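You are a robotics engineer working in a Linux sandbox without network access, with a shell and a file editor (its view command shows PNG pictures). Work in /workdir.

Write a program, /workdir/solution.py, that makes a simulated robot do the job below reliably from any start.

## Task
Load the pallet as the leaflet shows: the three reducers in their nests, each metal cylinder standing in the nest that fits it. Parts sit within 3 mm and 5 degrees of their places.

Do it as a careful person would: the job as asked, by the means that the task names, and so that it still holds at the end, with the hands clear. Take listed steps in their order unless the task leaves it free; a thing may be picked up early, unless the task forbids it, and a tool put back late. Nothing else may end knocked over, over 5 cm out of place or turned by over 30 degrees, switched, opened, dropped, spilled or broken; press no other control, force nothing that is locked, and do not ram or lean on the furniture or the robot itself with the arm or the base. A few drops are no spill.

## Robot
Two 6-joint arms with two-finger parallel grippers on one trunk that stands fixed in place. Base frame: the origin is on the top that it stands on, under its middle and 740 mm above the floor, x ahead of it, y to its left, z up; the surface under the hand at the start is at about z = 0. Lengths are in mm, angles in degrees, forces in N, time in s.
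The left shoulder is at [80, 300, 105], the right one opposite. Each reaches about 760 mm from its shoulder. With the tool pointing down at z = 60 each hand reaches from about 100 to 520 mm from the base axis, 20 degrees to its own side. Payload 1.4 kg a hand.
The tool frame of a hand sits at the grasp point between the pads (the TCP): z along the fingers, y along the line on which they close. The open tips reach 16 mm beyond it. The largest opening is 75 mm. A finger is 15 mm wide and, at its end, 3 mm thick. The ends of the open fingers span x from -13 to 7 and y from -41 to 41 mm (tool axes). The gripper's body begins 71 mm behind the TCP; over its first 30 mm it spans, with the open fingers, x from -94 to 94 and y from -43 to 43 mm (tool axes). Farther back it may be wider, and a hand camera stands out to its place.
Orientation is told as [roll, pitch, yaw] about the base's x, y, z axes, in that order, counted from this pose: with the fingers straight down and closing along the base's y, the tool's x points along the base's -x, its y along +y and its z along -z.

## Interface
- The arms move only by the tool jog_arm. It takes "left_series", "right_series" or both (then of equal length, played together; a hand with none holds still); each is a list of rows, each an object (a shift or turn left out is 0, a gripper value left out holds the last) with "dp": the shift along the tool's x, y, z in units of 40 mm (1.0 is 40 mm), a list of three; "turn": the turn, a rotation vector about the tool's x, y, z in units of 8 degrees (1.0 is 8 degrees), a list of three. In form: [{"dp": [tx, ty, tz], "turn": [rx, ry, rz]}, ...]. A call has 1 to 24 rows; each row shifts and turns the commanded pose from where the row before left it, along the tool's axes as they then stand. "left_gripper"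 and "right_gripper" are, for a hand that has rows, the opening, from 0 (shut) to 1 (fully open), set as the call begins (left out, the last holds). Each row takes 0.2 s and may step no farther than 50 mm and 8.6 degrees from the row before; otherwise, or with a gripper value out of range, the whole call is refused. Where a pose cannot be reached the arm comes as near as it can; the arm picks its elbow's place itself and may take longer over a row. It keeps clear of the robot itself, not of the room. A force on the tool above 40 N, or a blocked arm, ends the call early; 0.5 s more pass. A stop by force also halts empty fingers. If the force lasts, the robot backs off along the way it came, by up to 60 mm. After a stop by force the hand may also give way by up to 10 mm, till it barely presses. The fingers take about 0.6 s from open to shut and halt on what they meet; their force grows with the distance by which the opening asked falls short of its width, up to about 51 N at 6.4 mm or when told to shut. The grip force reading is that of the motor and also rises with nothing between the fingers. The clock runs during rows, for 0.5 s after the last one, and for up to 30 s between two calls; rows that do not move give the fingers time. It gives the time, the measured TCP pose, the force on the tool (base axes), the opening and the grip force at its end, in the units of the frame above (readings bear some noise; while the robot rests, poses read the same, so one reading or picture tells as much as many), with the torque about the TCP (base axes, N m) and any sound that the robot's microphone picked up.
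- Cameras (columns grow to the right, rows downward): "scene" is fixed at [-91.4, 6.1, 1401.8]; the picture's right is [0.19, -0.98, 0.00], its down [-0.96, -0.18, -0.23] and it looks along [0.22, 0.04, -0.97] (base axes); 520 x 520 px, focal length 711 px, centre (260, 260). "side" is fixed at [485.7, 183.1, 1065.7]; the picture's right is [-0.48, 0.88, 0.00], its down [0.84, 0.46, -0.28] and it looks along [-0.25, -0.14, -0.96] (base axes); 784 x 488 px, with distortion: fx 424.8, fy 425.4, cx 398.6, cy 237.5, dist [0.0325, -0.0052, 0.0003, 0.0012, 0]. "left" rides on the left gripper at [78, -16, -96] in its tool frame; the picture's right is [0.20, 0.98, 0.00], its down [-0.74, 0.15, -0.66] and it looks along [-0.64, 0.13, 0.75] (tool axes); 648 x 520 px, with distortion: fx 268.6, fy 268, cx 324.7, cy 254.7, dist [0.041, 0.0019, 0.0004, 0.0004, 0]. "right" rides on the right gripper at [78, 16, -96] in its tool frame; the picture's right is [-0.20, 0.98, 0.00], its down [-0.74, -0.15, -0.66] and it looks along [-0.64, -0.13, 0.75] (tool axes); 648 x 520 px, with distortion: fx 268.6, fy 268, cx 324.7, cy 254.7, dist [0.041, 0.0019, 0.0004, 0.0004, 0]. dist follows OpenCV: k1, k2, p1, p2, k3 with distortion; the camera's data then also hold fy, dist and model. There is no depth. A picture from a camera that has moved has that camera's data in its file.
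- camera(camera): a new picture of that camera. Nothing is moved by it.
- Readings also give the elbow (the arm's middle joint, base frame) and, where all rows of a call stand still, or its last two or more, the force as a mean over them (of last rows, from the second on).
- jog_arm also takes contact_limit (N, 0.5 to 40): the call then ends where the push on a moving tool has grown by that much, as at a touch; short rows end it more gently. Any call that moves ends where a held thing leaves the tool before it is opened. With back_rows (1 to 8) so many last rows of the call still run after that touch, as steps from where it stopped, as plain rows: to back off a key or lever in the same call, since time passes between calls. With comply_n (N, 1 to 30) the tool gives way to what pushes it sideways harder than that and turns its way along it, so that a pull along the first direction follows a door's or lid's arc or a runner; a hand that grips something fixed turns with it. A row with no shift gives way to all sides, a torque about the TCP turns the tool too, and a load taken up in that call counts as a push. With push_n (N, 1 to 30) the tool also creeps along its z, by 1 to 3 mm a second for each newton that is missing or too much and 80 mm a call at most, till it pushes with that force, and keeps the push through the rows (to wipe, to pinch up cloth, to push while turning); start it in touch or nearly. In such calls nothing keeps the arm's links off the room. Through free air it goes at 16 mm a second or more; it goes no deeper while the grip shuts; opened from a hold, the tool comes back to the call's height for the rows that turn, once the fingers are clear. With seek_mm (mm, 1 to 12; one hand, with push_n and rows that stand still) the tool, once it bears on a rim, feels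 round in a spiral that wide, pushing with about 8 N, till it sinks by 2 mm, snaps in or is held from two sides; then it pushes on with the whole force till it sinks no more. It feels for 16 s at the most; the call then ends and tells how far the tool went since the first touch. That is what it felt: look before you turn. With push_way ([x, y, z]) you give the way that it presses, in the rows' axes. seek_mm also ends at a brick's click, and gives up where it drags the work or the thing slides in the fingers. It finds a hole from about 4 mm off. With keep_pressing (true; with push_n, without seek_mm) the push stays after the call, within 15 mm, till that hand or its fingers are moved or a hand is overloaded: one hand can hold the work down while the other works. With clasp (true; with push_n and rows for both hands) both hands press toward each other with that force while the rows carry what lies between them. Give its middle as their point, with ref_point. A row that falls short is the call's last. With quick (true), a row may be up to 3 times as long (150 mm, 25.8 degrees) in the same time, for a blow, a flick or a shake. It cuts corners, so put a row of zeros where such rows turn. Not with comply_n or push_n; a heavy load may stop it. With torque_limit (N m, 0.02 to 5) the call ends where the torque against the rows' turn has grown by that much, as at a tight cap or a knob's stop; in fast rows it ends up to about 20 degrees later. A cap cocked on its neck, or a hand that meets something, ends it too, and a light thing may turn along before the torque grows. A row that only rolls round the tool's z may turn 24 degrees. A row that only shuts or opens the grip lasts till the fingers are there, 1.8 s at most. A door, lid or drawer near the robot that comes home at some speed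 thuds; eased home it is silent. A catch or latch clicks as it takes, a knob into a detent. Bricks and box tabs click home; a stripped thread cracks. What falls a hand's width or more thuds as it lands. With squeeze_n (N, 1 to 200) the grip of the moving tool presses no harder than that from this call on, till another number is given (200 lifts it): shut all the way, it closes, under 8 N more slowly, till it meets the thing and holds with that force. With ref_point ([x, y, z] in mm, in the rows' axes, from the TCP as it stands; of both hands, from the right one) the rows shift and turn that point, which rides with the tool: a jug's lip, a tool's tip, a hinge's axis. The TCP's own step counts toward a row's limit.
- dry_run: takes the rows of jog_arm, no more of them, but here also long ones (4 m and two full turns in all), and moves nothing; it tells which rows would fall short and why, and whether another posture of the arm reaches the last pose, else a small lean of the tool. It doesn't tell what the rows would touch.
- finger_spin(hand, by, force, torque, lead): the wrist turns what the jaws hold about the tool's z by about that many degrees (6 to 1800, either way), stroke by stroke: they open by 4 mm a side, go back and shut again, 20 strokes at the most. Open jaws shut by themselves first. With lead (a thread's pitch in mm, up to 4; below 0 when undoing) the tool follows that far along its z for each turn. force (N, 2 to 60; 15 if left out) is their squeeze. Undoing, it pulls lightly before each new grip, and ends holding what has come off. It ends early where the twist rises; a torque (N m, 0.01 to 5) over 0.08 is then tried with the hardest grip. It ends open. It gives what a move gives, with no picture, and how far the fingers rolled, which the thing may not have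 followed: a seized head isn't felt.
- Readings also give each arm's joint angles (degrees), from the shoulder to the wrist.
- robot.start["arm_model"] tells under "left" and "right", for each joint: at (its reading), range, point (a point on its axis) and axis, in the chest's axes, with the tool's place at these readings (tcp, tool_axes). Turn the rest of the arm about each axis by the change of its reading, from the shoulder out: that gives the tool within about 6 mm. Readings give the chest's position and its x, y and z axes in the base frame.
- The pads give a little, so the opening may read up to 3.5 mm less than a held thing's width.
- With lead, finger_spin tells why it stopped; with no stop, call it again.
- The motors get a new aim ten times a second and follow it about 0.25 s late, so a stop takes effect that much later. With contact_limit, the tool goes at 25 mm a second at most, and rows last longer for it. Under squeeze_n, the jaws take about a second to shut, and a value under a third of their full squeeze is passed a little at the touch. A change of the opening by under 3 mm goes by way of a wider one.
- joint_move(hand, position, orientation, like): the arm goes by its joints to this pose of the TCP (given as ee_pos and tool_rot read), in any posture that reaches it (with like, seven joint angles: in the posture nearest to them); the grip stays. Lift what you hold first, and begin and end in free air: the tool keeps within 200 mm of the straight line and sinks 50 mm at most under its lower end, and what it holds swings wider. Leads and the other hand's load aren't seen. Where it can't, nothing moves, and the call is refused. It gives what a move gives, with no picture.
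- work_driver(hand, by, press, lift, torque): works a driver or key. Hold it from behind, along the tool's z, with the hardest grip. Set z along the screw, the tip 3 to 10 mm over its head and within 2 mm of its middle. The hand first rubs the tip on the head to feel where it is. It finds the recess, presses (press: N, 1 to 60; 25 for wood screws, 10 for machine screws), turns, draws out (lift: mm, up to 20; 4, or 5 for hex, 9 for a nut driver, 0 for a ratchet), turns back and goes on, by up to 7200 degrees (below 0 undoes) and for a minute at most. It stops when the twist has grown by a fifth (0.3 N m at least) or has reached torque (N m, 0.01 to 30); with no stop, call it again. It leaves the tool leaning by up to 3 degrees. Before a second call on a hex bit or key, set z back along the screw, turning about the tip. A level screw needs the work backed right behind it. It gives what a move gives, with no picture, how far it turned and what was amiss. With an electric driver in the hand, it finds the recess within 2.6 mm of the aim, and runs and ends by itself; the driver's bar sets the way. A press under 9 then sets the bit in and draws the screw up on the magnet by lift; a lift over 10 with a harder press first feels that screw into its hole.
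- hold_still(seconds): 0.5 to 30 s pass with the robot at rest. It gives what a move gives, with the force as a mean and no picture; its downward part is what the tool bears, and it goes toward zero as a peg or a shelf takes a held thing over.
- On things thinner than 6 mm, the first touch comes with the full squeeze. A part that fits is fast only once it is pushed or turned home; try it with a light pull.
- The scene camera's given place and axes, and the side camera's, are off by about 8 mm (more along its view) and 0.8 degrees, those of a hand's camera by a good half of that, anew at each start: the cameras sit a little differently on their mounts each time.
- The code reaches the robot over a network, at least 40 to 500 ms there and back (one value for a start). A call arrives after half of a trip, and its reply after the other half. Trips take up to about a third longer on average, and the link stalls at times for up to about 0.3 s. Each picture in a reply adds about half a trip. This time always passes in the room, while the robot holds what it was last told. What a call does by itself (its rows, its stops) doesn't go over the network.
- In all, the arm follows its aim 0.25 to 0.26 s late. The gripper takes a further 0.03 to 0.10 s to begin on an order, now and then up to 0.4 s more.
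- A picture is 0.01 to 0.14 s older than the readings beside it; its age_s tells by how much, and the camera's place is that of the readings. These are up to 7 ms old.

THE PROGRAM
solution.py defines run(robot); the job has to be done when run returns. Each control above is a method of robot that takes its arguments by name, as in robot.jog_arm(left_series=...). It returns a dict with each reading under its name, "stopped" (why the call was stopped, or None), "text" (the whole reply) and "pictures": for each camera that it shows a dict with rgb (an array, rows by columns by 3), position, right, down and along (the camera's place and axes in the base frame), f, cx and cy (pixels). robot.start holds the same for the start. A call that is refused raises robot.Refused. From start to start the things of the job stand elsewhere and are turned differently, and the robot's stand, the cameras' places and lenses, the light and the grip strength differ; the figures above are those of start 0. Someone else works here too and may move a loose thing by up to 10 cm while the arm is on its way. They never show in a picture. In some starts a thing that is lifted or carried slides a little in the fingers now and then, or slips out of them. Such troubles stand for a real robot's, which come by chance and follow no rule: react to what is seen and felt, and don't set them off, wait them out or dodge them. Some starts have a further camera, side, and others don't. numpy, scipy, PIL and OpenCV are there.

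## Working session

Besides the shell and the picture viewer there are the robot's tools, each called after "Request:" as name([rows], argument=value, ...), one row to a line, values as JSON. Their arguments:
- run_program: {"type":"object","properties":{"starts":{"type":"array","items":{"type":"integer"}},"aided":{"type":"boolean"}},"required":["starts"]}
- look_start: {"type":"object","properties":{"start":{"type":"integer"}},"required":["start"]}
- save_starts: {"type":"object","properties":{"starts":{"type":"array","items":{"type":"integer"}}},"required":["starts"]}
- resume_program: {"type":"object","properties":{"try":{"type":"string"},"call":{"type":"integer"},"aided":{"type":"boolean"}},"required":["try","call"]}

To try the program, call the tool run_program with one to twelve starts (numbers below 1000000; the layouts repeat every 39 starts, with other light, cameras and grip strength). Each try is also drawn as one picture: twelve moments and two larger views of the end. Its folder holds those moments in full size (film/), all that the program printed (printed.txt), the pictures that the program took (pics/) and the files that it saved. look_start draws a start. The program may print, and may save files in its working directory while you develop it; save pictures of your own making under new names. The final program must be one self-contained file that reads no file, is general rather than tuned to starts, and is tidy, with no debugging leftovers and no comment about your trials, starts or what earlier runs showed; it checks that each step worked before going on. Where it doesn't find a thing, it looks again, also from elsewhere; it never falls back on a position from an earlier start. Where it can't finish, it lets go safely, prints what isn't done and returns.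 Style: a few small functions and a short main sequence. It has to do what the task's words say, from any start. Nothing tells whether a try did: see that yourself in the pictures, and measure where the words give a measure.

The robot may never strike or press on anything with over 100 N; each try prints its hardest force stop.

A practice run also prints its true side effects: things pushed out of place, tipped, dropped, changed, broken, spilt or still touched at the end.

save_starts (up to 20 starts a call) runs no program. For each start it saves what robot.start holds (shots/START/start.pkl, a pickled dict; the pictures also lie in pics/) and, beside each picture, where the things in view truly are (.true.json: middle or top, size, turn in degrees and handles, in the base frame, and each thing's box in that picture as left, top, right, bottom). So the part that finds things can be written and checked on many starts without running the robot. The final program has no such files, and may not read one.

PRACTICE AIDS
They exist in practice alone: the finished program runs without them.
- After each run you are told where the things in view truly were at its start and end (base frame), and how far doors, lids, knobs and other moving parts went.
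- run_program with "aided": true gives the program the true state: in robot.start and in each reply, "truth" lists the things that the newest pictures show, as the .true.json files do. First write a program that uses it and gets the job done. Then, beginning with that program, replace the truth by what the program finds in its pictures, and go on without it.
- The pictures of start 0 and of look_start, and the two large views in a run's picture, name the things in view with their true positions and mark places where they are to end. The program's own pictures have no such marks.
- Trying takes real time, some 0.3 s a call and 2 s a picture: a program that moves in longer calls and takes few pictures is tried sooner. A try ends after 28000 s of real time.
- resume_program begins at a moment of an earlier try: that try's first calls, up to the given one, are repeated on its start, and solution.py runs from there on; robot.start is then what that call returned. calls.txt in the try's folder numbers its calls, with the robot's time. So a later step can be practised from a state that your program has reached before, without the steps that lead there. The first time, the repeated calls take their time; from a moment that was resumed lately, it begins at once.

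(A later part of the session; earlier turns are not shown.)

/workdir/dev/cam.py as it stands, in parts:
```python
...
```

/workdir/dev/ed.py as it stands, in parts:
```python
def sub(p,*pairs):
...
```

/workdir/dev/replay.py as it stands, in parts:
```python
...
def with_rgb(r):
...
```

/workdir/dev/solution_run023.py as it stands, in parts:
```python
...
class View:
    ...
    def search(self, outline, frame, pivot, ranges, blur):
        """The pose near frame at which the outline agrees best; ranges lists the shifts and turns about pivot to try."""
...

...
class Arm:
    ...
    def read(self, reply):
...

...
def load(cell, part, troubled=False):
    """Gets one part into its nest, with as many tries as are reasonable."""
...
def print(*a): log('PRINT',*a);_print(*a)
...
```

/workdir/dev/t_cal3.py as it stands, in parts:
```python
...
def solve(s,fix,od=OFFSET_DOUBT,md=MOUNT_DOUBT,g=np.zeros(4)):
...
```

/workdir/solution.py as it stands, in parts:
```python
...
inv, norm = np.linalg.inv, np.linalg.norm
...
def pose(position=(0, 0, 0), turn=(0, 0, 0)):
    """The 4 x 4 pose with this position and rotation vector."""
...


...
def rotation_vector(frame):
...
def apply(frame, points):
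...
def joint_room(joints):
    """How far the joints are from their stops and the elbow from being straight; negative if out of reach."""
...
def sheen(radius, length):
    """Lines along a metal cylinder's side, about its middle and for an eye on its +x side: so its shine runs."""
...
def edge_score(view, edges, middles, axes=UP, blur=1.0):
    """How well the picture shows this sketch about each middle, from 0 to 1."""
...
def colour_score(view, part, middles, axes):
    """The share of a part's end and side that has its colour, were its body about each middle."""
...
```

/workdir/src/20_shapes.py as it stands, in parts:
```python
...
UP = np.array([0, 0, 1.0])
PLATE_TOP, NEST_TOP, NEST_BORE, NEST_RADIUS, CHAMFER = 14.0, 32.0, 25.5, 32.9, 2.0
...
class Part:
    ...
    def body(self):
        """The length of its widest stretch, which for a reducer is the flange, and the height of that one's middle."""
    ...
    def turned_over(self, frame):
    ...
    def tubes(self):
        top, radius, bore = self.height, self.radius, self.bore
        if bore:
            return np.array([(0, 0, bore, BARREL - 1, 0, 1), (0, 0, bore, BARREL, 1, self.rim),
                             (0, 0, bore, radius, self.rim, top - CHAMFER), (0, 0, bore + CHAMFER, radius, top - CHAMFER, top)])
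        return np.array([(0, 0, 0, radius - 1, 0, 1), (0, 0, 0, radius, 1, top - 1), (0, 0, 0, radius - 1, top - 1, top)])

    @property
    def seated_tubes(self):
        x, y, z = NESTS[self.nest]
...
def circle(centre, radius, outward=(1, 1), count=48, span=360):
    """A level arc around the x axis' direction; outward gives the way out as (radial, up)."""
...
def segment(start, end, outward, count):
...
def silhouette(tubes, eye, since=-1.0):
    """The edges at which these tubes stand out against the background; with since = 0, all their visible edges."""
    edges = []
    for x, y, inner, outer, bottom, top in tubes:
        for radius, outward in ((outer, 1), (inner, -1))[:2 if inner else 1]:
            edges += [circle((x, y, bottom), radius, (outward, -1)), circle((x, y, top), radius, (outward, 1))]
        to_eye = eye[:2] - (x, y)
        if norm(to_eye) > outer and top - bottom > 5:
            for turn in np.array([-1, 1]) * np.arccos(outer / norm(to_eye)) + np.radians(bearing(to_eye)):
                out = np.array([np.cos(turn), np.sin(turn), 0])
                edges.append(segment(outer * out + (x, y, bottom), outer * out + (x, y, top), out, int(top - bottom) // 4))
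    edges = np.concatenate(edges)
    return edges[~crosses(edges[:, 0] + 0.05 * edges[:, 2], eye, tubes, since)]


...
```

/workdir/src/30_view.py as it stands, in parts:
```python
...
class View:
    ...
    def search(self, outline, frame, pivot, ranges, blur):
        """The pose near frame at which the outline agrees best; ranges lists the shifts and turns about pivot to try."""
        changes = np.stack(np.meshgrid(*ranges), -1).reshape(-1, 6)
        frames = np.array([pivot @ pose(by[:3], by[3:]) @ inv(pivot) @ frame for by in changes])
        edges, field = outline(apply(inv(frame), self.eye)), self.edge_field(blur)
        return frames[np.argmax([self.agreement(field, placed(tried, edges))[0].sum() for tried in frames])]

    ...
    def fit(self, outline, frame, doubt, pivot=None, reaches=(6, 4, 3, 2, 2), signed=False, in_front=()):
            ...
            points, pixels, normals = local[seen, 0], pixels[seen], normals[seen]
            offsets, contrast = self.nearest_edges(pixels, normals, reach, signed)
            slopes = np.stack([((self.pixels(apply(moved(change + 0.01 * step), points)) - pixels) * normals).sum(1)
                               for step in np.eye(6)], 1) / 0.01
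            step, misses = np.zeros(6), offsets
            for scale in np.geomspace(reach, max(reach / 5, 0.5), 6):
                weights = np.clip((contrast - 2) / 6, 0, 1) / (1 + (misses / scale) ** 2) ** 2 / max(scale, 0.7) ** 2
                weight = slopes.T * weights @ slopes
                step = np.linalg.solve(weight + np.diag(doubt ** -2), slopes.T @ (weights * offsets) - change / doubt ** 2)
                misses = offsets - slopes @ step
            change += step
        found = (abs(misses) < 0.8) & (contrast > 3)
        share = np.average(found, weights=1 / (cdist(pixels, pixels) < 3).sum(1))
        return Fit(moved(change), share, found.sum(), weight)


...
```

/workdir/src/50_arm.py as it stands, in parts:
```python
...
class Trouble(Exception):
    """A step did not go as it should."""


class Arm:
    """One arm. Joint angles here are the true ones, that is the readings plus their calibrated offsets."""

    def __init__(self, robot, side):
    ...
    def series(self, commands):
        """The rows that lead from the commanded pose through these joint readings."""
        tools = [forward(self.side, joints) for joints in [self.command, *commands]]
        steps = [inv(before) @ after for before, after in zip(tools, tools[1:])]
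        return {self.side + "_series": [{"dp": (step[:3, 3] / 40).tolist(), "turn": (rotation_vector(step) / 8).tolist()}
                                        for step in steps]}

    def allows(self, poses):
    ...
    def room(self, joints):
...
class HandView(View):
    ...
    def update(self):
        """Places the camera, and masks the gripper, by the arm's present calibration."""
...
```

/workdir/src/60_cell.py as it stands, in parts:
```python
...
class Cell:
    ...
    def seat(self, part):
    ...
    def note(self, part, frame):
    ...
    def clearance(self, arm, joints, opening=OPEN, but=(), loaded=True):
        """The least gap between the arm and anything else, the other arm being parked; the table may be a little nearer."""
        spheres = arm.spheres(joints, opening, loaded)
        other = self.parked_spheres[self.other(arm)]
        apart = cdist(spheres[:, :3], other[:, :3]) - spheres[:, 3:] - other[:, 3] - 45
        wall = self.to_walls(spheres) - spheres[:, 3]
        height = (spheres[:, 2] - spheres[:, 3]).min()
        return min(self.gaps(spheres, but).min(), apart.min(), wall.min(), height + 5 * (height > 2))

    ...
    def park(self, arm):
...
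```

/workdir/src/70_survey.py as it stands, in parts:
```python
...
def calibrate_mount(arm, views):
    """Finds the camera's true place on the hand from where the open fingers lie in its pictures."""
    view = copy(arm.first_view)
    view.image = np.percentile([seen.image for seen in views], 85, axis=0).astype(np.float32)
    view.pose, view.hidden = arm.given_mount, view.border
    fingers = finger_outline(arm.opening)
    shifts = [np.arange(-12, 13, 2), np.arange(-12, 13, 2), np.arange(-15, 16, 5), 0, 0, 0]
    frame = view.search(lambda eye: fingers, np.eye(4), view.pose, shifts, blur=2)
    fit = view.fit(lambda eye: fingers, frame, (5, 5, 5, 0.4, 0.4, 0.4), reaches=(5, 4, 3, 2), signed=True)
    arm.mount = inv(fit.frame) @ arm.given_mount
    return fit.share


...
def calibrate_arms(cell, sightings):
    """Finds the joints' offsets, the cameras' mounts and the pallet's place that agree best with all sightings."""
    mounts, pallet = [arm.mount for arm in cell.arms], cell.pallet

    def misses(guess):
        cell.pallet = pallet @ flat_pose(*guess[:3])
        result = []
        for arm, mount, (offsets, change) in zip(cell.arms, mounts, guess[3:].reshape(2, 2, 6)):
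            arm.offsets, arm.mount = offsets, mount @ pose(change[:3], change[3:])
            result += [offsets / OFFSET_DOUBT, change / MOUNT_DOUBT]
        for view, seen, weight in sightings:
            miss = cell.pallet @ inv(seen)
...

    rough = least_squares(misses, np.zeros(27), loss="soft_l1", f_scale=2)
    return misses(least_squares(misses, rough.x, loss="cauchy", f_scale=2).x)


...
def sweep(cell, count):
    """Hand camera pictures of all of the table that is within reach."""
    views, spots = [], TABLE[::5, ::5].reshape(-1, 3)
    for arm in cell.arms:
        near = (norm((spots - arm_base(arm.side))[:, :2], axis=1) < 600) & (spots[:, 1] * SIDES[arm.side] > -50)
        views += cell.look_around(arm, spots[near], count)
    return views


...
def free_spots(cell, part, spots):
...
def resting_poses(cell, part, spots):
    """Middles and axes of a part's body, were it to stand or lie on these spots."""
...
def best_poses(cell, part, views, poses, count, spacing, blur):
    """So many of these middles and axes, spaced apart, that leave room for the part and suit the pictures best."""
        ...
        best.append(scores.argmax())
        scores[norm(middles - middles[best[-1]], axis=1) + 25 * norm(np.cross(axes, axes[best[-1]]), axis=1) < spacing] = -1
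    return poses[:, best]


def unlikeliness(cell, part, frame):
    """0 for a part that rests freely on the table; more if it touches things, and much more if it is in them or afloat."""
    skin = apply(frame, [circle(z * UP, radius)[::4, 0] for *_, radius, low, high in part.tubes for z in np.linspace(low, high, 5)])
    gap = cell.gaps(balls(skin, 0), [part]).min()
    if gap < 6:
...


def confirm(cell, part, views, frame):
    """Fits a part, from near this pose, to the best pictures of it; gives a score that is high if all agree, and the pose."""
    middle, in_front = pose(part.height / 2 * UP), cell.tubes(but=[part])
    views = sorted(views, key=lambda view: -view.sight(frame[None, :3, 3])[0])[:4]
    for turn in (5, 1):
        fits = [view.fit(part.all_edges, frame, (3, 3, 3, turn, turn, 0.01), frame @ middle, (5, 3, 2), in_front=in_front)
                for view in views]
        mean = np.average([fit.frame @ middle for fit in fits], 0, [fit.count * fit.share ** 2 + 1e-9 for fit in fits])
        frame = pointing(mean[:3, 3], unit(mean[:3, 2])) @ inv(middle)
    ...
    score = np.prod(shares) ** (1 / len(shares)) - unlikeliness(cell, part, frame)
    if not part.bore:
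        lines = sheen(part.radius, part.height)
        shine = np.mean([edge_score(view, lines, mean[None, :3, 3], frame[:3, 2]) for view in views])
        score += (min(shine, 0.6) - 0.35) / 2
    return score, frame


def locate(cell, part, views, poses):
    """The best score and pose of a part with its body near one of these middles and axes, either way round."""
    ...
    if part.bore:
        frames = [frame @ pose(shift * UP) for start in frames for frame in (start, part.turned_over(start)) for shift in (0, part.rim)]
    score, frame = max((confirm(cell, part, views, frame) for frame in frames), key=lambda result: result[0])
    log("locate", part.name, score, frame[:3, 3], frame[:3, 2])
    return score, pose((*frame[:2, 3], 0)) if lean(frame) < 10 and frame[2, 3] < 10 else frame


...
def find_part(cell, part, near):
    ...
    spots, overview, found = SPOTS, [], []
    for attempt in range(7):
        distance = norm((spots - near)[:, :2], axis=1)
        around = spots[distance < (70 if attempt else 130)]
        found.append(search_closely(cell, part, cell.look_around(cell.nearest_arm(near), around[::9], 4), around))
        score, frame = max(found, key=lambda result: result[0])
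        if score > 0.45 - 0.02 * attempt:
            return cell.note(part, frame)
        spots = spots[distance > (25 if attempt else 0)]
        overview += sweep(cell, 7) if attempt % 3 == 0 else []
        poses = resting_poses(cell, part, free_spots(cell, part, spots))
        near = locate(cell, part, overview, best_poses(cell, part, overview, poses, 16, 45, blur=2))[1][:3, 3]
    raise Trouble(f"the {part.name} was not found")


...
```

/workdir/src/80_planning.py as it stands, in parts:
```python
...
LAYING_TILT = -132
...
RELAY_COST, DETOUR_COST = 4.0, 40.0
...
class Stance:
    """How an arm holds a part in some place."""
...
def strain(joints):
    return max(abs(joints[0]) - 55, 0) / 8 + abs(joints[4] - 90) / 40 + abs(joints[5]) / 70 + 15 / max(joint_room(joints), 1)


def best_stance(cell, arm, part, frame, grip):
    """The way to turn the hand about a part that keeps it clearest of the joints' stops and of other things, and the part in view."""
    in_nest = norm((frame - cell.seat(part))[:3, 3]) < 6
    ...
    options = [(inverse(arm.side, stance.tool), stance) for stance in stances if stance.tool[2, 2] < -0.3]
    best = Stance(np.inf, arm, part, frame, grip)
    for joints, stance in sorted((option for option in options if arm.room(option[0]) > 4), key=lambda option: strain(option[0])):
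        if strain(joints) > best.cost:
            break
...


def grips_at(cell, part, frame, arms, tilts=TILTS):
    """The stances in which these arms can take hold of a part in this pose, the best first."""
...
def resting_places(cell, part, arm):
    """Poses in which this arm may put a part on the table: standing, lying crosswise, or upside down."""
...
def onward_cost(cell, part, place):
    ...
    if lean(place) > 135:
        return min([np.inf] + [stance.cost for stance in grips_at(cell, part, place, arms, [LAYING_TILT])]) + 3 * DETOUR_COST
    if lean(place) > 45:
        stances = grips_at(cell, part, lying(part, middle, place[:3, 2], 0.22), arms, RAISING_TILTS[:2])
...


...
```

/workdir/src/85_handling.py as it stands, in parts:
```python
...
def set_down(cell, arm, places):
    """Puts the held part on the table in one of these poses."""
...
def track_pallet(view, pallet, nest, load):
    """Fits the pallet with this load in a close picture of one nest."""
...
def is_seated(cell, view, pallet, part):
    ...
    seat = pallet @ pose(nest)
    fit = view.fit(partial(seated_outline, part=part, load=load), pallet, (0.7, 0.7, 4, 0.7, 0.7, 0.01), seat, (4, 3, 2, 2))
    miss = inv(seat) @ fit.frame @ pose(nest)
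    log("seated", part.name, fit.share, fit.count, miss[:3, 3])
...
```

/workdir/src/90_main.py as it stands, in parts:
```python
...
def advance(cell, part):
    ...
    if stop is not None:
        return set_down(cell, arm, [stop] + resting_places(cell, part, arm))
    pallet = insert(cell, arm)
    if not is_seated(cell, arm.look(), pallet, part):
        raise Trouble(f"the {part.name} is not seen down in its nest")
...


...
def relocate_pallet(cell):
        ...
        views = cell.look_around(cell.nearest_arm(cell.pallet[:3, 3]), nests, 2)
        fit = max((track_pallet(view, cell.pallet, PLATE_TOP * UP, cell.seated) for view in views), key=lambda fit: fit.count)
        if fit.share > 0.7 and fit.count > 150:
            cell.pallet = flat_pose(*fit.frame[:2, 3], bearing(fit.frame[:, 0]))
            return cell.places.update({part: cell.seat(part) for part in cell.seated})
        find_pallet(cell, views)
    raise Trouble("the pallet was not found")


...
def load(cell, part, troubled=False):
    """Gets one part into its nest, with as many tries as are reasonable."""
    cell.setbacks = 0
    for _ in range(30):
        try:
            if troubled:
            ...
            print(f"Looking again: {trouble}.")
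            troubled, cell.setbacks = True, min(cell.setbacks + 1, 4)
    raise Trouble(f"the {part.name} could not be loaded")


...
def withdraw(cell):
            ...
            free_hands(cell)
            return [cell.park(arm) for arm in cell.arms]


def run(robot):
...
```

```bash
cd /workdir; grep -n "PRINT\|STOP\|PLAN" runs/024_start69/trace.txt | head -40; ls runs/024_start69 runs/024_start69/film
```

```text
8:[75] PLAN blue reducer left 2.46 18.00 None
30:[117] PLAN red reducer left 2.35 18.00 None
55:[150] PLAN green reducer left 6.69 -3.00 None
64:[165] STOP 300.20 stopped in row 24 (left hand): the held thing left the tool; the commanded pose is now the measured one
65:[166] PRINT Looking again: the green reducer slipped out of the fingers.
71:[387] PLAN green reducer right 15.48 92.00 [ 199.3 -563.2   32.2   97.4]
73:[392] PRINT Looking again: the green reducer is no longer where it was seen.
90:[632] PRINT Looking again: the green reducer was not found.
107:[868] PRINT Looking again: the green reducer was not found.
123:[1214] PLAN green reducer right 14.62 -116.00 [ 349.0 -212.8   32.2   97.4]
125:[1219] PRINT Looking again: the green reducer is no longer where it was seen.
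142:[1458] PRINT Looking again: the green reducer was not found.
159:[1695] PRINT Looking again: the green reducer was not found.
176:[1930] PRINT Looking again: the green reducer was not found.
193:[2174] PRINT Looking again: the green reducer was not found.
210:[2410] PRINT Looking again: the green reducer was not found.
224:[2875] PLAN green reducer right 15.68 -100.00 [ 325.3 -529.6   32.2   97.4]
226:[2879] PRINT Looking again: the green reducer is no longer where it was seen.
243:[3115] PRINT Looking again: the green reducer was not found.
260:[3352] PRINT Looking again: the green reducer was not found.
277:[3592] PRINT Looking again: the green reducer was not found.
283:[3899] PLAN green reducer right 19.23 52.00 [320.0  50.0   0.0   0.0]
285:[3905] PRINT Looking again: the green reducer is no longer where it was seen.
299:[4215] PLAN green reducer right 16.32 116.00 [ 245.3 -469.6   32.2   97.4]
301:[4219] PRINT Looking again: the green reducer is no longer where it was seen.
318:[4462] PRINT Looking again: the green reducer was not found.
330:[4811] PLAN green reducer right 16.41 92.00 [ 332.3 -428.7   32.2   97.4]
332:[4815] PRINT Looking again: the green reducer is no longer where it was seen.
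349:[5054] PRINT Looking again: the green reducer was not found.
363:[5365] PLAN green reducer right 14.43 104.00 [ 263.1 -527.8   32.2   97.4]
365:[5370] PRINT Looking again: the green reducer is no longer where it was seen.
377:[5712] PLAN green reducer right 16.35 92.00 [ 332.3 -428.7   32.2   97.4]
379:[5716] PRINT Looking again: the green reducer is no longer where it was seen.
396:[5958] PRINT Looking again: the green reducer was not found.
413:[6194] PRINT Looking again: the green reducer was not found.
430:[6432] PRINT Looking again: the green reducer was not found.
447:[6671] PRINT Looking again: the green reducer was not found.
464:[6908] PRINT Looking again: the green reducer was not found.
481:[7143] PRINT Looking again: the green reducer was not found.
498:[7380] PRINT Looking again: the green reducer was not found.
runs/024_start69:
calls.txt
film
film.png
log.pkl
pics
printed.txt
solution.py
trace.txt

runs/024_start69/film:
00_0s.png
01_197s.png
02_793s.png
03_1876s.png
04_3179s.png
05_4354s.png
06_5975s.png
07_8138s.png
08_10538s.png
09_12943s.png
10_15126s.png
11_17310s.png
```

View /workdir/runs/024_start69/film.png

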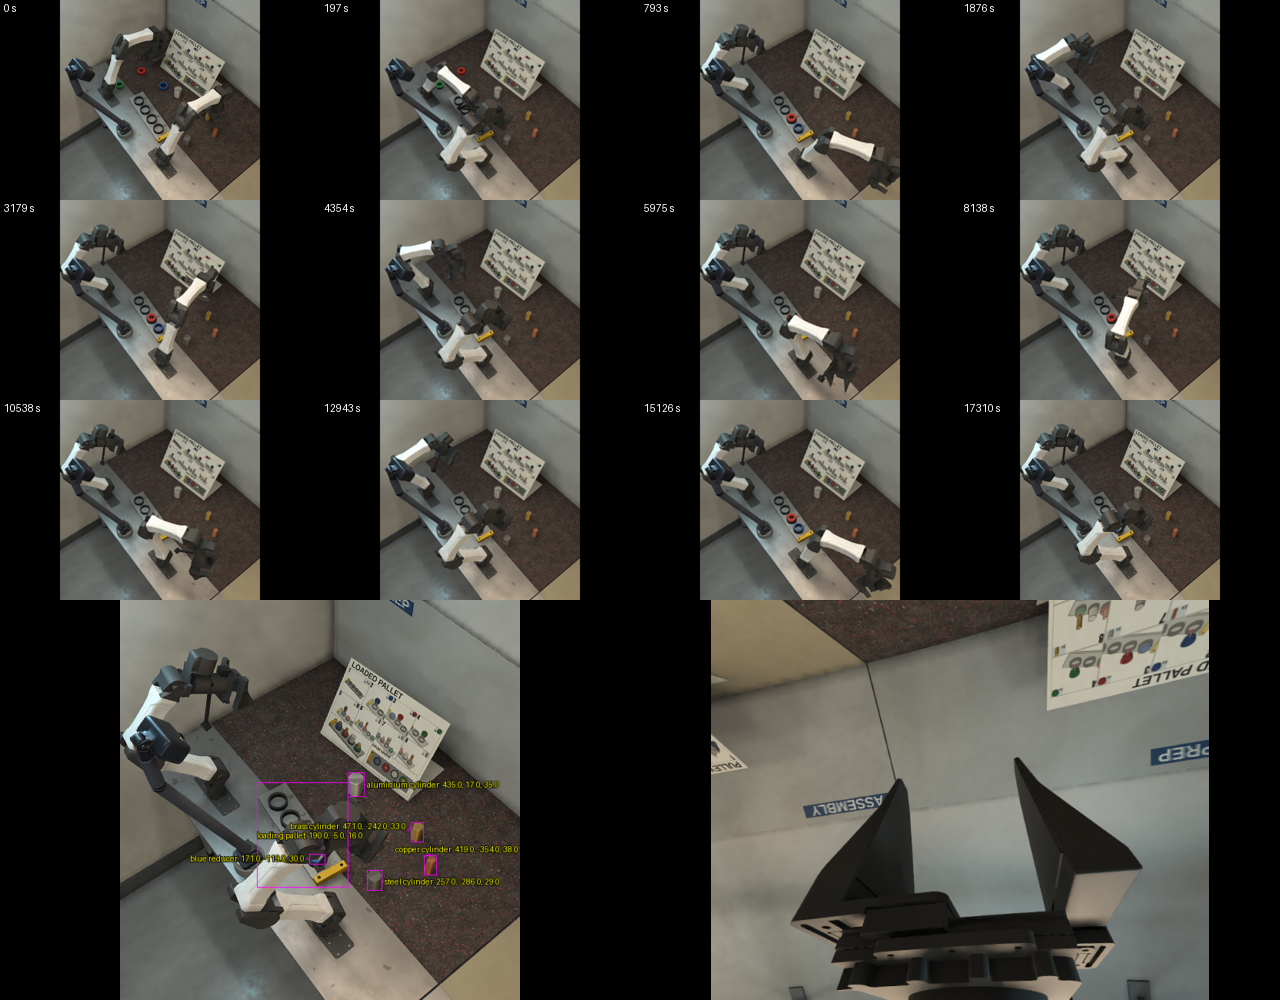

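```bash
cd /workdir && sed -n 50,92p runs/024_start69/trace.txt; sed -n 158,170p runs/024_start69/calls.txt | cut -c1-260; python3 - <<'E'
import pickle
st,log=pickle.load(open('runs/024_start69/log.pkl','rb'))
for i in range(155,168):
    n,k,r=log[i]
    print(i,n,len(k.get('left_series',[])),r.get('time'),r.get('left_ee_pos'),r.get('left_tool_rot'),r.get('left_grip_width'),r.get('left_grip_force'))
print(log[164][2]['text'][-600:])
E
```

```text
[141]    line [-0.2 -0.6 20.7] 0.52 56.20
[142]    lower 5.66 [ 0.4 -0.8  6.1]
[143]    lower -5 [-0.3 -0.5 -0.6]
[146] pallet 0.81 201 [-0.0 -0.3  0.1] [-0.1  0.0 -0.0]
[146] seated red reducer 1.00 58 [-0.3  0.4 -0.6]
[150] PLAN green reducer left 6.69 -3.00 None
[155] spot 0.78 [-6.0  4.0  0.0]
[155] pick 0.99 [152.7 327.3   0.3] 0.00
[155]     miss [  9.0  18.3 114.3]
[157] pick 0.96 [151.7 326.0   0.3] 0.00
[157]     miss [ 0.2  0.1 44.6]
[160] pick 0.87 [151.3 325.9   0.0] 0.00
[160]     miss [-0.9 -0.7  0.4]
[161] grip 55.90 58
[165] STOP 300.20 stopped in row 24 (left hand): the held thing left the tool; the commanded pose is now the measured one
[166] PRINT Looking again: the green reducer slipped out of the fingers.
[175] pallet 0.88 389 [-2.8 -1.1  1.6] [-0.5  0.2  0.0]
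[175] pallet 0.89 469 [-0.1 -1.2 -0.5] [-0.4  0.1  0.2]
[187] locate green reducer 0.16 [ 60.1 119.5  29.1] [1.0 0.2 0.0]
[232] locate green reducer 0.20 [ -42.4 -817.4   29.0] [-0.7  0.7  0.0]
[244] locate green reducer 0.50 [ -81.0 -778.9   28.4] [ 0.9 -0.5  0.0]
[387] PLAN green reducer right 15.48 92.00 [ 199.3 -563.2   32.2   97.4]
[392] spot 0.00 [0.0 0.0 0.0]
[392] PRINT Looking again: the green reducer is no longer where it was seen.
[403] pallet 0.93 441 [-0.9 -0.0  0.0] [-0.0  0.1 -0.0]
[403] pallet 0.96 441 [-1.1 -1.0  1.7] [-0.1 -0.0  0.1]
[417] locate green reducer 0.22 [ -65.5 -773.6   35.3] [ 0.0 -1.0 -0.0]
[464] locate green reducer 0.20 [ -83.6 -782.4   29.0] [1.0 0.3 0.0]
[476] locate green reducer 0.32 [ -54.4 -785.7   27.5] [-1.0 -0.0  0.2]
[476] locate green reducer 0.22 [ -33.6 -586.0   25.8] [-1.0 -0.0  0.1]
[489] locate green reducer 0.12 [ -81.8 -625.2   27.7] [ 0.9  0.5 -0.0]
[489] locate green reducer 0.20 [ -82.9 -790.7   29.0] [ 0.9 -0.4 -0.0]
[501] locate green reducer 0.16 [ -53.5 -748.5   25.3] [-1.0 -0.0  0.3]
[548] locate green reducer 0.25 [ -37.8 -737.4   29.1] [-1.0  0.0  0.1]
[561] locate green reducer 0.19 [ -63.2 -751.9   33.6] [ 0.2 -1.0 -0.0]
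[561] locate green reducer 0.22 [ -81.9 -737.1   27.2] [0.8 0.6 0.0]
[573] locate green reducer 0.21 [ -60.2 -755.8   27.8] [-0.5 -0.8  0.1]
[573] locate green reducer 0.33 [ -82.4 -761.4   32.3] [ 0.9 -0.5  0.0]
[585] locate green reducer 0.30 [ -58.8 -773.5   32.6] [-0.6  0.8  0.1]
[632] locate green reducer 0.22 [ -81.5 -711.6   32.7] [ 0.8 -0.6 -0.0]
[632] PRINT Looking again: the green reducer was not found.
[642] pallet 0.95 417 [-0.6 -0.6  1.3] [ 0.1  0.2 -0.0]
[642] pallet 0.94 451 [-0.6 -1.1  0.4] [0.0 0.3 0.2]
158 284.1 s jog_arm
159 286.1 s jog_arm
160 286.6 s camera
161 288.9 s jog_arm
162 291.3 s jog_arm
163 293.5 s jog_arm
164 294.4 s dry_run
165 300.2 s jog_arm
166 301.4 s joint_move
167 303.1 s jog_arm
168 304.2 s jog_arm
169 305.3 s dry_run
170 311.1 s jog_arm
155 jog_arm 8 281.2 [169.9, 326.1, 82.7] [-5.3, 2.9, 57.5] 74.9 0.1
156 camera 0 None None None None None
157 jog_arm 5 284.1 [170.6, 325.2, 58.7] [-5.6, 2.0, 57.5] 74.9 0.1
158 jog_arm 5 286.1 [167.2, 323.1, 38.3] [-5.1, 2.8, 57.4] 74.9 0.1
159 camera 0 None None None None None
160 jog_arm 1 288.9 [167.1, 323.3, 38.4] [-5.1, 2.8, 57.5] 55.9 51.6
161 jog_arm 7 291.3 [169.0, 324.3, 92.5] [-5.7, 1.8, 57.5] 55.9 52.1
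162 jog_arm 6 293.5 [165.2, 324.4, 155.3] [-12.8, -7.3, 57.9] 55.9 52.0
163 dry_run 8 None None None None None
164 jog_arm 24 300.2 [209.4, 139.9, 156.1] [-4.1, -2.4, -54.7] 0.0 40.6
165 joint_move 0 301.4 [209.0, 139.9, 156.2] [-4.1, -2.5, -54.5] 0.0 41.3
166 jog_arm 1 303.1 [209.0, 140.0, 156.3] [-4.1, -2.5, -54.4] 74.6 0.0
167 jog_arm 0 304.2 [209.1, 140.0, 156.3] [-4.1, -2.5, -54.4] 74.6 0.1
lbow: [63.1, 296.9, 369.0]
right_ee_pos: [208.2, -298.7, 362.4]
right_tool_rot: [0.6, -59.8, -0.9]
right_ft_force: [0.2, 0.7, 0.3]
right_wrist_torque: [-0.02, -0.03, -0.01]
right_grip_width: 74.9
right_grip_force: 0.0
right_joint angles: [2.7, -42.4, 0.0, 84.8, 77.9, 92.4, 1.8]
right_elbow: [-98.0, -307.0, 300.1]
left joints allow a turn about the tool's z of: [110.0, -130.0]
chest position: [0.1, -0.0, 105.2]
chest axes: [[1.0, -0.0001, 0.0], [0.0001, 1.0, 0.0], [0.0, 0.0, 1.0]]
heard: thud
stopped in row 24 (left hand): the held thing left the tool; the commanded pose is now the measured one
```

```bash
cd /workdir && grep -c "was not found" runs/0{15,16,17,18,19,20,21,22,23,24}_*/printed.txt | grep -v ":0"; cat dev/t_pic.py; python3 - <<'E'
import glob,re
for f in sorted(glob.glob('runs/02[1-4]_*/trace.txt')):
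    if '69' in f: continue
    L=open(f).read().split('\n')
    # sequences of locate after a PRINT
    out=[];cur=None
    for l in L:
        if 'PRINT' in l: 
            cur=[l.split('again:')[-1][:45]];out.append(cur)
        elif 'PLAN' in l: cur=None
        elif cur is not None and ' locate ' in l: cur.append(re.search(r' (-?\d+\.\d\d) \[',l).group(1))
    o=[c for c in out if len(c)>2]
    if o: print(f.split('/')[1],o)
E
```

```text
runs/015_start10/printed.txt:7
runs/015_start7/printed.txt:7
runs/024_start69/printed.txt:21
# montage of the pictures taken at given call numbers: t_pic.py run:call,call ...
from replay import *
import sys
ims=[]
for arg in sys.argv[2:]:
    d,calls=arg.split(':');st,lg=load_log(d)
    for c in map(int,calls.split(',')):
        while not lg[c-1][2].get('pictures'): c-=1
        p=list(lg[c-1][2]['pictures'].values())[0];im=cv2.imread(p['file'])
        im=cv2.resize((255*(im/255)**.75).astype(np.uint8),None,fx=float(sys.argv[1]),fy=float(sys.argv[1]),interpolation=cv2.INTER_AREA)
        cv2.putText(im,f'{d}:{c}',(4,14),0,.5,(0,255,255));ims.append(im)
sheet(ims,min(len(ims),int(2/float(sys.argv[1]))))
023_start58 [[' the steel cylinder slipped out of the finger', '0.22', '0.25', '0.44'], [' the steel cylinder is no longer where it was', '0.36', '0.41', '0.52'], [' the steel cylinder slipped out of the finger', '0.36', '0.25', '0.17', '0.40', '0.38', '0.26', '0.36', '0.46', '0.39'], [' no arm can take the steel cylinder to its ne', '0.28', '0.47', '0.36', '0.48', '0.33', '0.47', '0.29', '0.50', '0.13', '0.39', '0.33'], [' the right arm was stopped short of its goal.', '-0.05', '0.42', '0.33', '0.40', '0.44']]
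023_start62 [[' the steel cylinder slipped out of the finger', '0.41', '0.39', '0.28', '0.38', '0.28', '0.27', '0.31'], [' the steel cylinder is no longer where it was', '0.26', '0.44', '0.42', '0.40', '0.47'], [' the fingers did not get around the steel cyl', '0.22', '0.49', '0.53']]
024_start81 [[' the steel cylinder slipped out of the finger', '0.41', '0.59', '0.54']]
```

```bash
cd /workdir && OMP_NUM_THREADS=1 python3 dev/t_pic.py 0.7 024_start69:235,024_start69:238,024_start69:241,024_start69:244 2>&1 | tail -5; sed -n 232,245p runs/024_start69/calls.txt
```

```text
Traceback (most recent call last):
  File "/workdir/dev/t_pic.py", line 6, in <module>
    d,calls=arg.split(':');st,lg=load_log(d)
    ^^^^^^^
ValueError: too many values to unpack (expected 2)
232 426.9 s camera
233 447.9 s dry_run
234 452.2 s jog_arm
235 452.7 s camera
236 453.6 s dry_run
237 455.8 s jog_arm
238 456.3 s camera
239 457.2 s dry_run
240 459.6 s jog_arm
241 460.1 s camera
242 461.0 s dry_run
243 466.4 s jog_arm
244 466.9 s camera
245 475.1 s dry_run
```

```bash
cd /workdir && OMP_NUM_THREADS=1 python3 dev/t_pic.py 0.9 024_start69:235,238,241,244 2>&1 | tail -5
```

```text
(no output)
```

View /workdir/view/a.png

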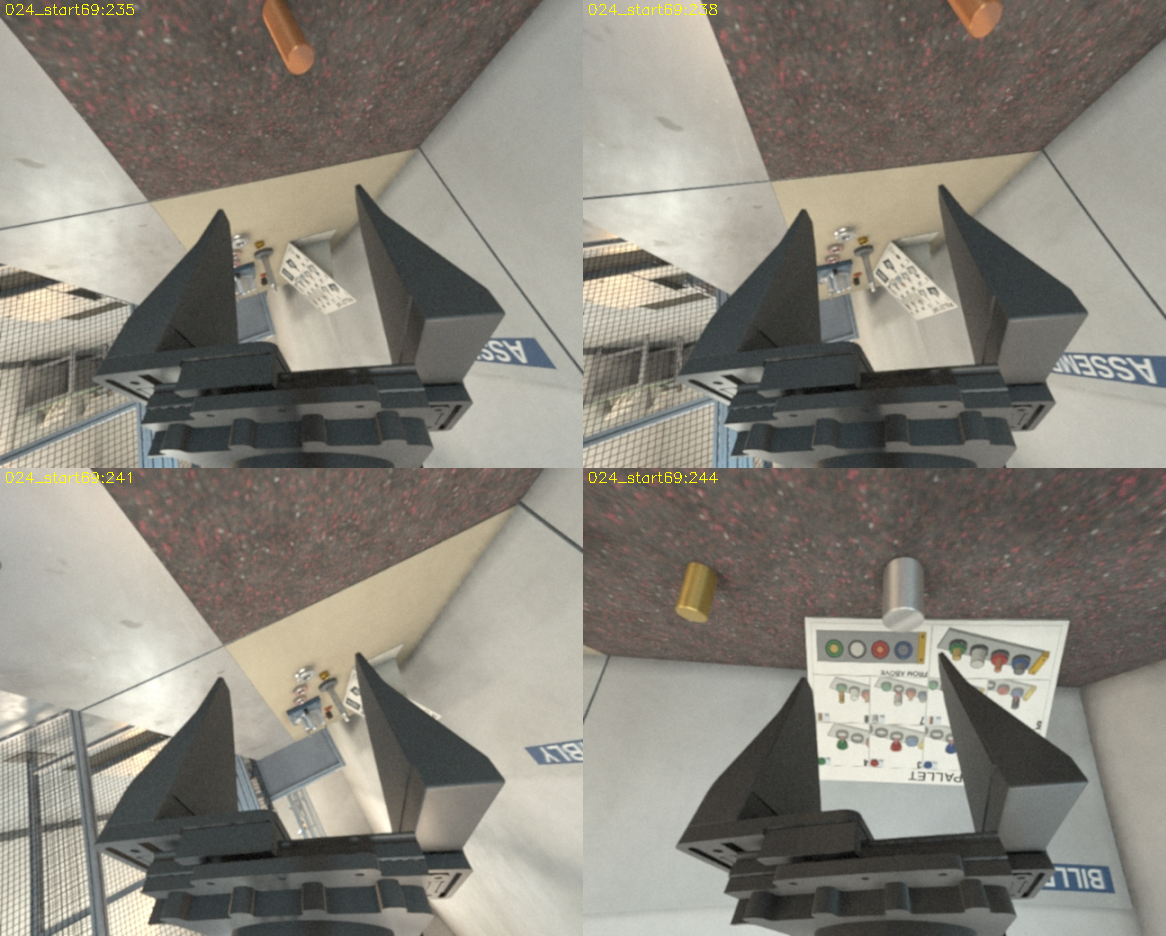

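```bash
cd /workdir && cat dev/replay.py dev/sol.py dev/ed.py; awk 'length>120{print FILENAME": "FNR": "length}' src/*.py
```

```text
from sol import *
from cam import truth
import glob
class R: pass
def load_run(s,run=None):
    f=sorted(glob.glob(f'/workdir/runs/{run or "0*"}_start{s}/log.pkl'))[-1]
    r=R();r.start,log=pickle.load(open(f,'rb'));cell=Cell(r);fixed=[];views=[]
    A={a.side:a for a in cell.arms}
    for n,k,rep in log:
        if n=='camera':
            c=k['camera'];p=rep['pictures'][c]
            if c in A:
                a=A[c];a.readings=inverse(c,camera_pose(p)@inv(a.given_mount));views.append(HandView(p,a))
            else: fixed.append(View(p))
        elif 'left_ee_pos' in rep:
            for a in cell.arms:a.read(rep)
    return cell,fixed,views
def ready(s):
    cell,fixed,views=load_run(s);tr=truth(s)
    cell.pallet,cell.leaflet,C=pickle.load(open(f'/tmp/cal{s}.pkl','rb'))
    for a,c in zip(cell.arms,C):a.offsets,a.mount=c
    for v in views:v.update()
    t=tr['loading'];X=cell.pallet@inv(flat_pose(*t['centre'][:2],t['yaw']))
    true={p:apply(X,[*tr[p.name.split()[0]]['centre'][:2],0]) for p in PARTS}
    return cell,fixed,views,true
def load_log(d):
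    d=sorted(glob.glob(f'/workdir/runs/{d}*'))[-1]
    st,lg=pickle.load(open(d+'/log.pkl','rb'))
    files=[f for f in sorted(glob.glob(d+'/pics/*.png'),key=lambda f:int(f.split('/')[-1].split('_')[0])) if not f.split('/')[-1].startswith('000')];i=0
    for n,k,r in lg:
        for c,q in r.get('pictures',{}).items():
            assert files[i].endswith(c+'.png');q['file']=files[i];i+=1
    return st,lg
def with_rgb(r):
    r=dict(r);r['pictures']={c:dict(q,rgb=cv2.imread(q['file'])[:,:,::-1]) for c,q in r.get('pictures',{}).items()};return r
class Player:
    """Returns logged replies in order."""
    class Refused(Exception): pass
    def __init__(s,d): s.start,s.log=load_log(d);s.i=0
    def __getattr__(s,n):
        def f(**k):
            m,kk,r=s.log[s.i];s.i+=1
            assert m==n,(s.i,m,n);return with_rgb(r)
        return f
import glob as _g
exec(compile(''.join(open(f).read() for f in sorted(_g.glob('/workdir/src/*.py'))),'/workdir/solution.py','exec'))
import pickle
def log(*a): pass
np.set_printoptions(suppress=True,linewidth=200,precision=2)
def overlay(view,edges,im=None,sc=1,col=(0,255,0)):
    if im is None: im=cv2.resize((255*(view.image[:,:,::-1].clip(0,255)/255)**.7).astype(np.uint8),None,fx=sc,fy=sc,interpolation=cv2.INTER_CUBIC)
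    px=view.pixels(edges[:,0]);hid=view.sample(view.hidden,px)
    for p,h in zip(px,hid): cv2.circle(im,(int((p[0]+.5)*sc),int((p[1]+.5)*sc)),1 if sc>1 else 0,(0,0,255) if h else col,-1)
    return im
def sheet(ims,cols,name='a'):
    H=max(i.shape[0] for i in ims);W=max(i.shape[1] for i in ims)
    ims=[cv2.copyMakeBorder(i,0,H-i.shape[0],0,W-i.shape[1],0) for i in ims]
    while len(ims)%cols: ims.append(ims[0]*0)
    cv2.imwrite(f'/workdir/view/{name}.png',np.vstack([np.hstack(ims[i:i+cols]) for i in range(0,len(ims),cols)]))
def sub(p,*pairs):
    p='/workdir/'+p;s=open(p).read()
    for a,b in pairs:
        assert a in s,(p,a)
        s=s.replace(a,b)
    open(p,'w').write(s)
def between(p,a,b,new):
    p='/workdir/'+p;s=open(p).read();i=s.index(a);j=s.index(b,i) if b else len(s)
    open(p,'w').write(s[:i]+new+s[j:])
src/20_shapes.py: 69: 128
src/20_shapes.py: 70: 122
src/20_shapes.py: 126: 123
src/30_view.py: 83: 121
src/30_view.py: 131: 123
src/50_arm.py: 56: 121
src/60_cell.py: 85: 124
src/70_survey.py: 133: 124
src/70_survey.py: 138: 123
src/70_survey.py: 139: 132
src/70_survey.py: 147: 126
src/70_survey.py: 151: 122
src/70_survey.py: 169: 136
src/80_planning.py: 40: 125
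src/80_planning.py: 44: 134
src/80_planning.py: 51: 130
src/80_planning.py: 118: 125
src/85_handling.py: 148: 135
src/85_handling.py: 194: 124
src/90_main.py: 7: 170
src/90_main.py: 39: 126
```

```bash
cd /workdir && cp -r src dev/src_run024 && cd dev && python3 - <<'E'
from ed import *
sub('src/50_arm.py',
('''    """A step did not go as it should."""
''','''    """A step did not go as it should."""


class NotFound(Trouble):
    """A search of the whole table has not turned a part up."""
'''),
('''        return {self.side + "_series": [{"dp": (step[:3, 3] / 40).tolist(), "turn": (rotation_vector(step) / 8).tolist()}
                                        for step in steps]}
''','''        rows = [{"dp": (step[:3, 3] / 40).tolist(), "turn": (rotation_vector(step) / 8).tolist()} for step in steps]
        return {self.side + "_series": rows}
'''))
sub('src/20_shapes.py',
('''                             (0, 0, bore, radius, self.rim, top - CHAMFER), (0, 0, bore + CHAMFER, radius, top - CHAMFER, top)])
        return np.array([(0, 0, 0, radius - 1, 0, 1), (0, 0, 0, radius, 1, top - 1), (0, 0, 0, radius - 1, top - 1, top)])
''','''                             (0, 0, bore, radius, self.rim, top - CHAMFER),
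                             (0, 0, bore + CHAMFER, radius, top - CHAMFER, top)])
        return np.array([(0, 0, 0, radius - 1, 0, 1), (0, 0, 0, radius, 1, top - 1),
                         (0, 0, 0, radius - 1, top - 1, top)])
'''),
('''                edges.append(segment(outer * out + (x, y, bottom), outer * out + (x, y, top), out, int(top - bottom) // 4))
''','''                foot, head = outer * out + [(x, y, bottom), (x, y, top)]
                edges.append(segment(foot, head, out, int(top - bottom) // 4))
'''))
sub('src/30_view.py',
('"""The pose near frame at which the outline agrees best; ranges lists the shifts and turns about pivot to try."""',
 '"""The pose near frame at which the outline agrees best, trying these shifts and turns about pivot."""'),
('''                step = np.linalg.solve(weight + np.diag(doubt ** -2), slopes.T @ (weights * offsets) - change / doubt ** 2)
''','''                pull = slopes.T @ (weights * offsets) - change / doubt ** 2
                step = np.linalg.solve(weight + np.diag(doubt ** -2), pull)
'''))
sub('src/60_cell.py',
('"""The least gap between the arm and anything else, the other arm being parked; the table may be a little nearer."""',
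 '"""The least gap between the arm and anything else, the other arm being parked; the table may be nearer."""'))
sub('src/70_survey.py',
('''reaches=(5, 4, 3, 2), signed=True)
    arm.mount = inv(fit.frame) @ arm.given_mount
    return fit.share
''','''reaches=(5, 4, 3, 2), signed=True)
    arm.mount = inv(fit.frame) @ arm.given_mount
'''),
('''    def misses(guess):
        cell.pallet''','''    def adopt(guess):
        """Takes these values over, and gives by how much they miss."""
        cell.pallet'''),
('''    rough = least_squares(misses, np.zeros(27), loss="soft_l1", f_scale=2)
    return misses(least_squares(misses, rough.x, loss="cauchy", f_scale=2).x)
''','''    rough = least_squares(adopt, np.zeros(27), loss="soft_l1", f_scale=2)
    adopt(least_squares(adopt, rough.x, loss="cauchy", f_scale=2).x)
'''),
('''        scores[norm(middles - middles[best[-1]], axis=1) + 25 * norm(np.cross(axes, axes[best[-1]]), axis=1) < spacing] = -1
''','''        apart = norm(middles - middles[best[-1]], axis=1) + 25 * norm(np.cross(axes, axes[best[-1]]), axis=1)
        scores[apart < spacing] = -1
'''),
('''    """0 for a part that rests freely on the table; more if it touches things, and much more if it is in them or afloat."""
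    skin = apply(frame, [circle(z * UP, radius)[::4, 0] for *_, radius, low, high in part.tubes for z in np.linspace(low, high, 5)])
''','''    """0 for a part that rests freely on the table; more if it touches things, much more if in them or afloat."""
    skin = apply(frame, [circle(z * UP, radius)[::4, 0]
                         for *_, radius, low, high in part.tubes for z in np.linspace(low, high, 5)])
'''),
('''    """Fits a part, from near this pose, to the best pictures of it; gives a score that is high if all agree, and the pose."""
''','''    """Fits a part, from near this pose, to the best pictures of it; gives how well they all agree, and the pose."""
'''),
('''        fits = [view.fit(part.all_edges, frame, (3, 3, 3, turn, turn, 0.01), frame @ middle, (5, 3, 2), in_front=in_front)
                for view in views]
''','''        doubt = (3, 3, 3, turn, turn, 0.01)
        fits = [view.fit(part.all_edges, frame, doubt, frame @ middle, (5, 3, 2), in_front=in_front) for view in views]
'''),
('''    if not part.bore:
        lines = sheen(part.radius, part.height)
        shine = np.mean([edge_score(view, lines, mean[None, :3, 3], frame[:3, 2]) for view in views])
        score += (min(shine, 0.6) - 0.35) / 2
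    return score, frame
''','''    body, axis = apply(frame, [part.body[1] * UP]), frame[:3, 2]
    if not part.bore:
        shine = np.mean([edge_score(view, sheen(part.radius, part.height), body, axis) for view in views])
        score += (min(shine, 0.6) - 0.35) / 2
    in_colour = any(colour_score(view, part, body, axis) > 0.4 for view in views)
    return score if in_colour else score - 1, frame
'''),
('''        frames = [frame @ pose(shift * UP) for start in frames for frame in (start, part.turned_over(start)) for shift in (0, part.rim)]
''','''        frames = [frame @ pose(shift * UP) for start in frames for frame in (start, part.turned_over(start))
                  for shift in (0, part.rim)]
'''),
('''    for attempt in range(7):
        distance''','''    for attempt in range(7):
        if attempt:
            overview += sweep(cell, 7) if attempt % 3 == 1 else []
            poses = resting_poses(cell, part, free_spots(cell, part, spots))
            near = locate(cell, part, overview, best_poses(cell, part, overview, poses, 16, 45, blur=2))[1][:3, 3]
        distance'''),
('''        overview += sweep(cell, 7) if attempt % 3 == 0 else []
        poses = resting_poses(cell, part, free_spots(cell, part, spots))
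        near = locate(cell, part, overview, best_poses(cell, part, overview, poses, 16, 45, blur=2))[1][:3, 3]
    raise Trouble(f"the {part.name} was not found")''','''    raise NotFound(f"the {part.name} was not found")'''))
sub('src/80_planning.py',
('''    return max(abs(joints[0]) - 55, 0) / 8 + abs(joints[4] - 90) / 40 + abs(joints[5]) / 70 + 15 / max(joint_room(joints), 1)
''','''    """How awkward a posture is: swung far round, twisted at the wrist or near the joints' stops."""
    swing, sway, roll = max(abs(joints[0]) - 55, 0), abs(joints[4] - 90), abs(joints[5])
    return swing / 8 + sway / 40 + roll / 70 + 15 / max(joint_room(joints), 1)
'''),
('"""The way to turn the hand about a part that keeps it clearest of the joints\' stops and of other things, and the part in view."""',
 '"""The turn of the hand about a part that best keeps clear of the joints\' stops and of things, and it in view."""'),
('''    best = Stance(np.inf, arm, part, frame, grip)
    for joints, stance in sorted((option for option in options if arm.room(option[0]) > 4), key=lambda option: strain(option[0])):
''','''    options = [(joints, stance) for joints, stance in options if arm.room(joints) > 4]
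    best = Stance(np.inf, arm, part, frame, grip)
    for joints, stance in sorted(options, key=lambda option: strain(option[0])):
'''),
('''        return min([np.inf] + [stance.cost for stance in grips_at(cell, part, place, arms, [LAYING_TILT])]) + 3 * DETOUR_COST
''','''        stances = grips_at(cell, part, place, arms, [LAYING_TILT])
        return min([np.inf] + [stance.cost for stance in stances]) + 3 * DETOUR_COST
'''))
sub('src/85_handling.py',
('''    fit = view.fit(partial(seated_outline, part=part, load=load), pallet, (0.7, 0.7, 4, 0.7, 0.7, 0.01), seat, (4, 3, 2, 2))
''','''    outline = partial(seated_outline, part=part, load=load)
    fit = view.fit(outline, pallet, (0.7, 0.7, 4, 0.7, 0.7, 0.01), seat, (4, 3, 2, 2))
'''))
sub('src/90_main.py',
('''        return set_down(cell, arm, [stop] + resting_places(cell, part, arm))
''','''        set_down(cell, arm, [stop] + resting_places(cell, part, arm))
        return
'''),
('''        fit = max((track_pallet(view, cell.pallet, PLATE_TOP * UP, cell.seated) for view in views), key=lambda fit: fit.count)
''','''        fits = [track_pallet(view, cell.pallet, PLATE_TOP * UP, cell.seated) for view in views]
        fit = max(fits, key=lambda fit: fit.count)
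'''),
('''            return cell.places.update({part: cell.seat(part) for part in cell.seated})
''','''            cell.places.update({part: cell.seat(part) for part in cell.seated})
            return
'''),
('''    """Gets one part into its nest, with as many tries as are reasonable."""
    cell.setbacks = 0
    for _ in range(30):
''','''    """Gets one part into its nest; it gives up after many tries, or after two vain searches of the whole table."""
    cell.setbacks, patience = 0, 30
    while patience > 0:
'''),
('''            troubled, cell.setbacks = True, min(cell.setbacks + 1, 4)
''','''            troubled, cell.setbacks = True, min(cell.setbacks + 1, 4)
            patience -= 15 if isinstance(trouble, NotFound) else 1
'''),
('''            return [cell.park(arm) for arm in cell.arms]
''','''            for arm in cell.arms:
                cell.park(arm)
            return
'''))
sub('src/70_survey.py',('''            return cell.note(part, frame)
        spots''','''            cell.note(part, frame)
            return
        spots'''))
E
cd /workdir; cat > dev/final.sh <<'E'
cd /workdir; cat src/*.py | grep -v '^ *log(' | python3 -c "import sys;print(sys.stdin.read().rstrip())" > solution.py; python3 -c "import solution"
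E
sh dev/build.sh; awk 'length>120{print FILENAME": "FNR": "length}' src/*.py
cat > dev/t_replay.py <<'E'
# replays logged runs against the present sources; reports the first call that differs
from replay import *
import sys,time
class Check(Player):
    def __getattr__(s,n):
        def f(**k):
            m,kk,r=s.log[s.i];s.i+=1
            assert m==n,('differs',s.i,m,n)
            for a in k:
                if a.endswith('series'):
                    x=np.array([q['dp']+q['turn'] for q in k[a]]);y=np.array([q['dp']+q['turn'] for q in kk[a]])
                    assert x.shape==y.shape and abs(x-y).max()<.02,('rows differ',s.i,n)
            return with_rgb(r)
        return f
for d in sys.argv[1:]:
    p=Check(d);t=time.time()
    try: run(p);print(d,'same to the end',p.i,len(p.log),f'{time.time()-t:.0f}s',flush=True)
    except AssertionError as e: print(d,e,len(p.log),f'{time.time()-t:.0f}s',flush=True)
E
cd dev; (OMP_NUM_THREADS=1 timeout 560 python3 t_replay.py 024_start81 024_start83 > /tmp/r1.txt 2>&1 &) ; OMP_NUM_THREADS=1 timeout 560 python3 t_replay.py 024_start69 024_start67 024_start86 > /tmp/r2.txt 2>&1; cat /tmp/r1.txt /tmp/r2.txt
```

```text
src/85_handling.py: 148: 135
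src/90_main.py: 7: 170
Looking again: the green reducer slipped out of the fingers.
Traceback (most recent call last):
  File "/workdir/dev/t_replay.py", line 17, in <module>
    try: run(p);print(d,'same to the end',p.i,len(p.log),f'{time.time()-t:.0f}s',flush=True)
         ~~~^^^
  File "/workdir/solution.py", line 1590, in run
    load(cell, part)
    ~~~~^^^^^^^^^^^^
  File "/workdir/solution.py", line 1542, in load
    take_stock(cell, part)
    ~~~~~~~~~~^^^^^^^^^^^^
  File "/workdir/solution.py", line 1529, in take_stock
    find_part(cell, part, near)
    ~~~~~~~~~^^^^^^^^^^^^^^^^^^
  File "/workdir/solution.py", line 1088, in find_part
    found.append(search_closely(cell, part, cell.look_around(cell.nearest_arm(near), around[::9], 4), around))
                                            ~~~~~~~~~~~~~~~~^^^^^^^^^^^^^^^^^^^^^^^^^^^^^^^^^^^^^^^^
  File "/workdir/solution.py", line 881, in look_around
    self.travel(arm, chosen.pop(np.argmin(norm(np.array(chosen) - arm.joints, axis=1))))
    ~~~~~~~~~~~^^^^^^^^^^^^^^^^^^^^^^^^^^^^^^^^^^^^^^^^^^^^^^^^^^^^^^^^^^^^^^^^^^^^^^^^^
  File "/workdir/solution.py", line 858, in travel
    for joints in next((stops for stops in routes if arm.allows(way(stops))), routes[0]):
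                  ~~~~^^^^^^^^^^^^^^^^^^^^^^^^^^^^^^^^^^^^^^^^^^^^^^^^^^^^^^^^^^^^^^^^^^
  File "/workdir/solution.py", line 858, in <genexpr>
    for joints in next((stops for stops in routes if arm.allows(way(stops))), routes[0]):
                                                     ~~~~~~~~~~^^^^^^^^^^^^
  File "/workdir/solution.py", line 628, in allows
    return "would fall short" not in self.robot.dry_run(**self.series(np.array(poses) - self.offsets))["text"]
                                     ~~~~~~~~~~~~~~~~~~^^^^^^^^^^^^^^^^^^^^^^^^^^^^^^^^^^^^^^^^^^^^^^^
  File "/workdir/dev/t_replay.py", line 11, in f
    x=np.array([q['dp']+q['turn'] for q in k[a]]);y=np.array([q['dp']+q['turn'] for q in kk[a]])
                                                                                         ~~^^^
KeyError: 'right_series'
```

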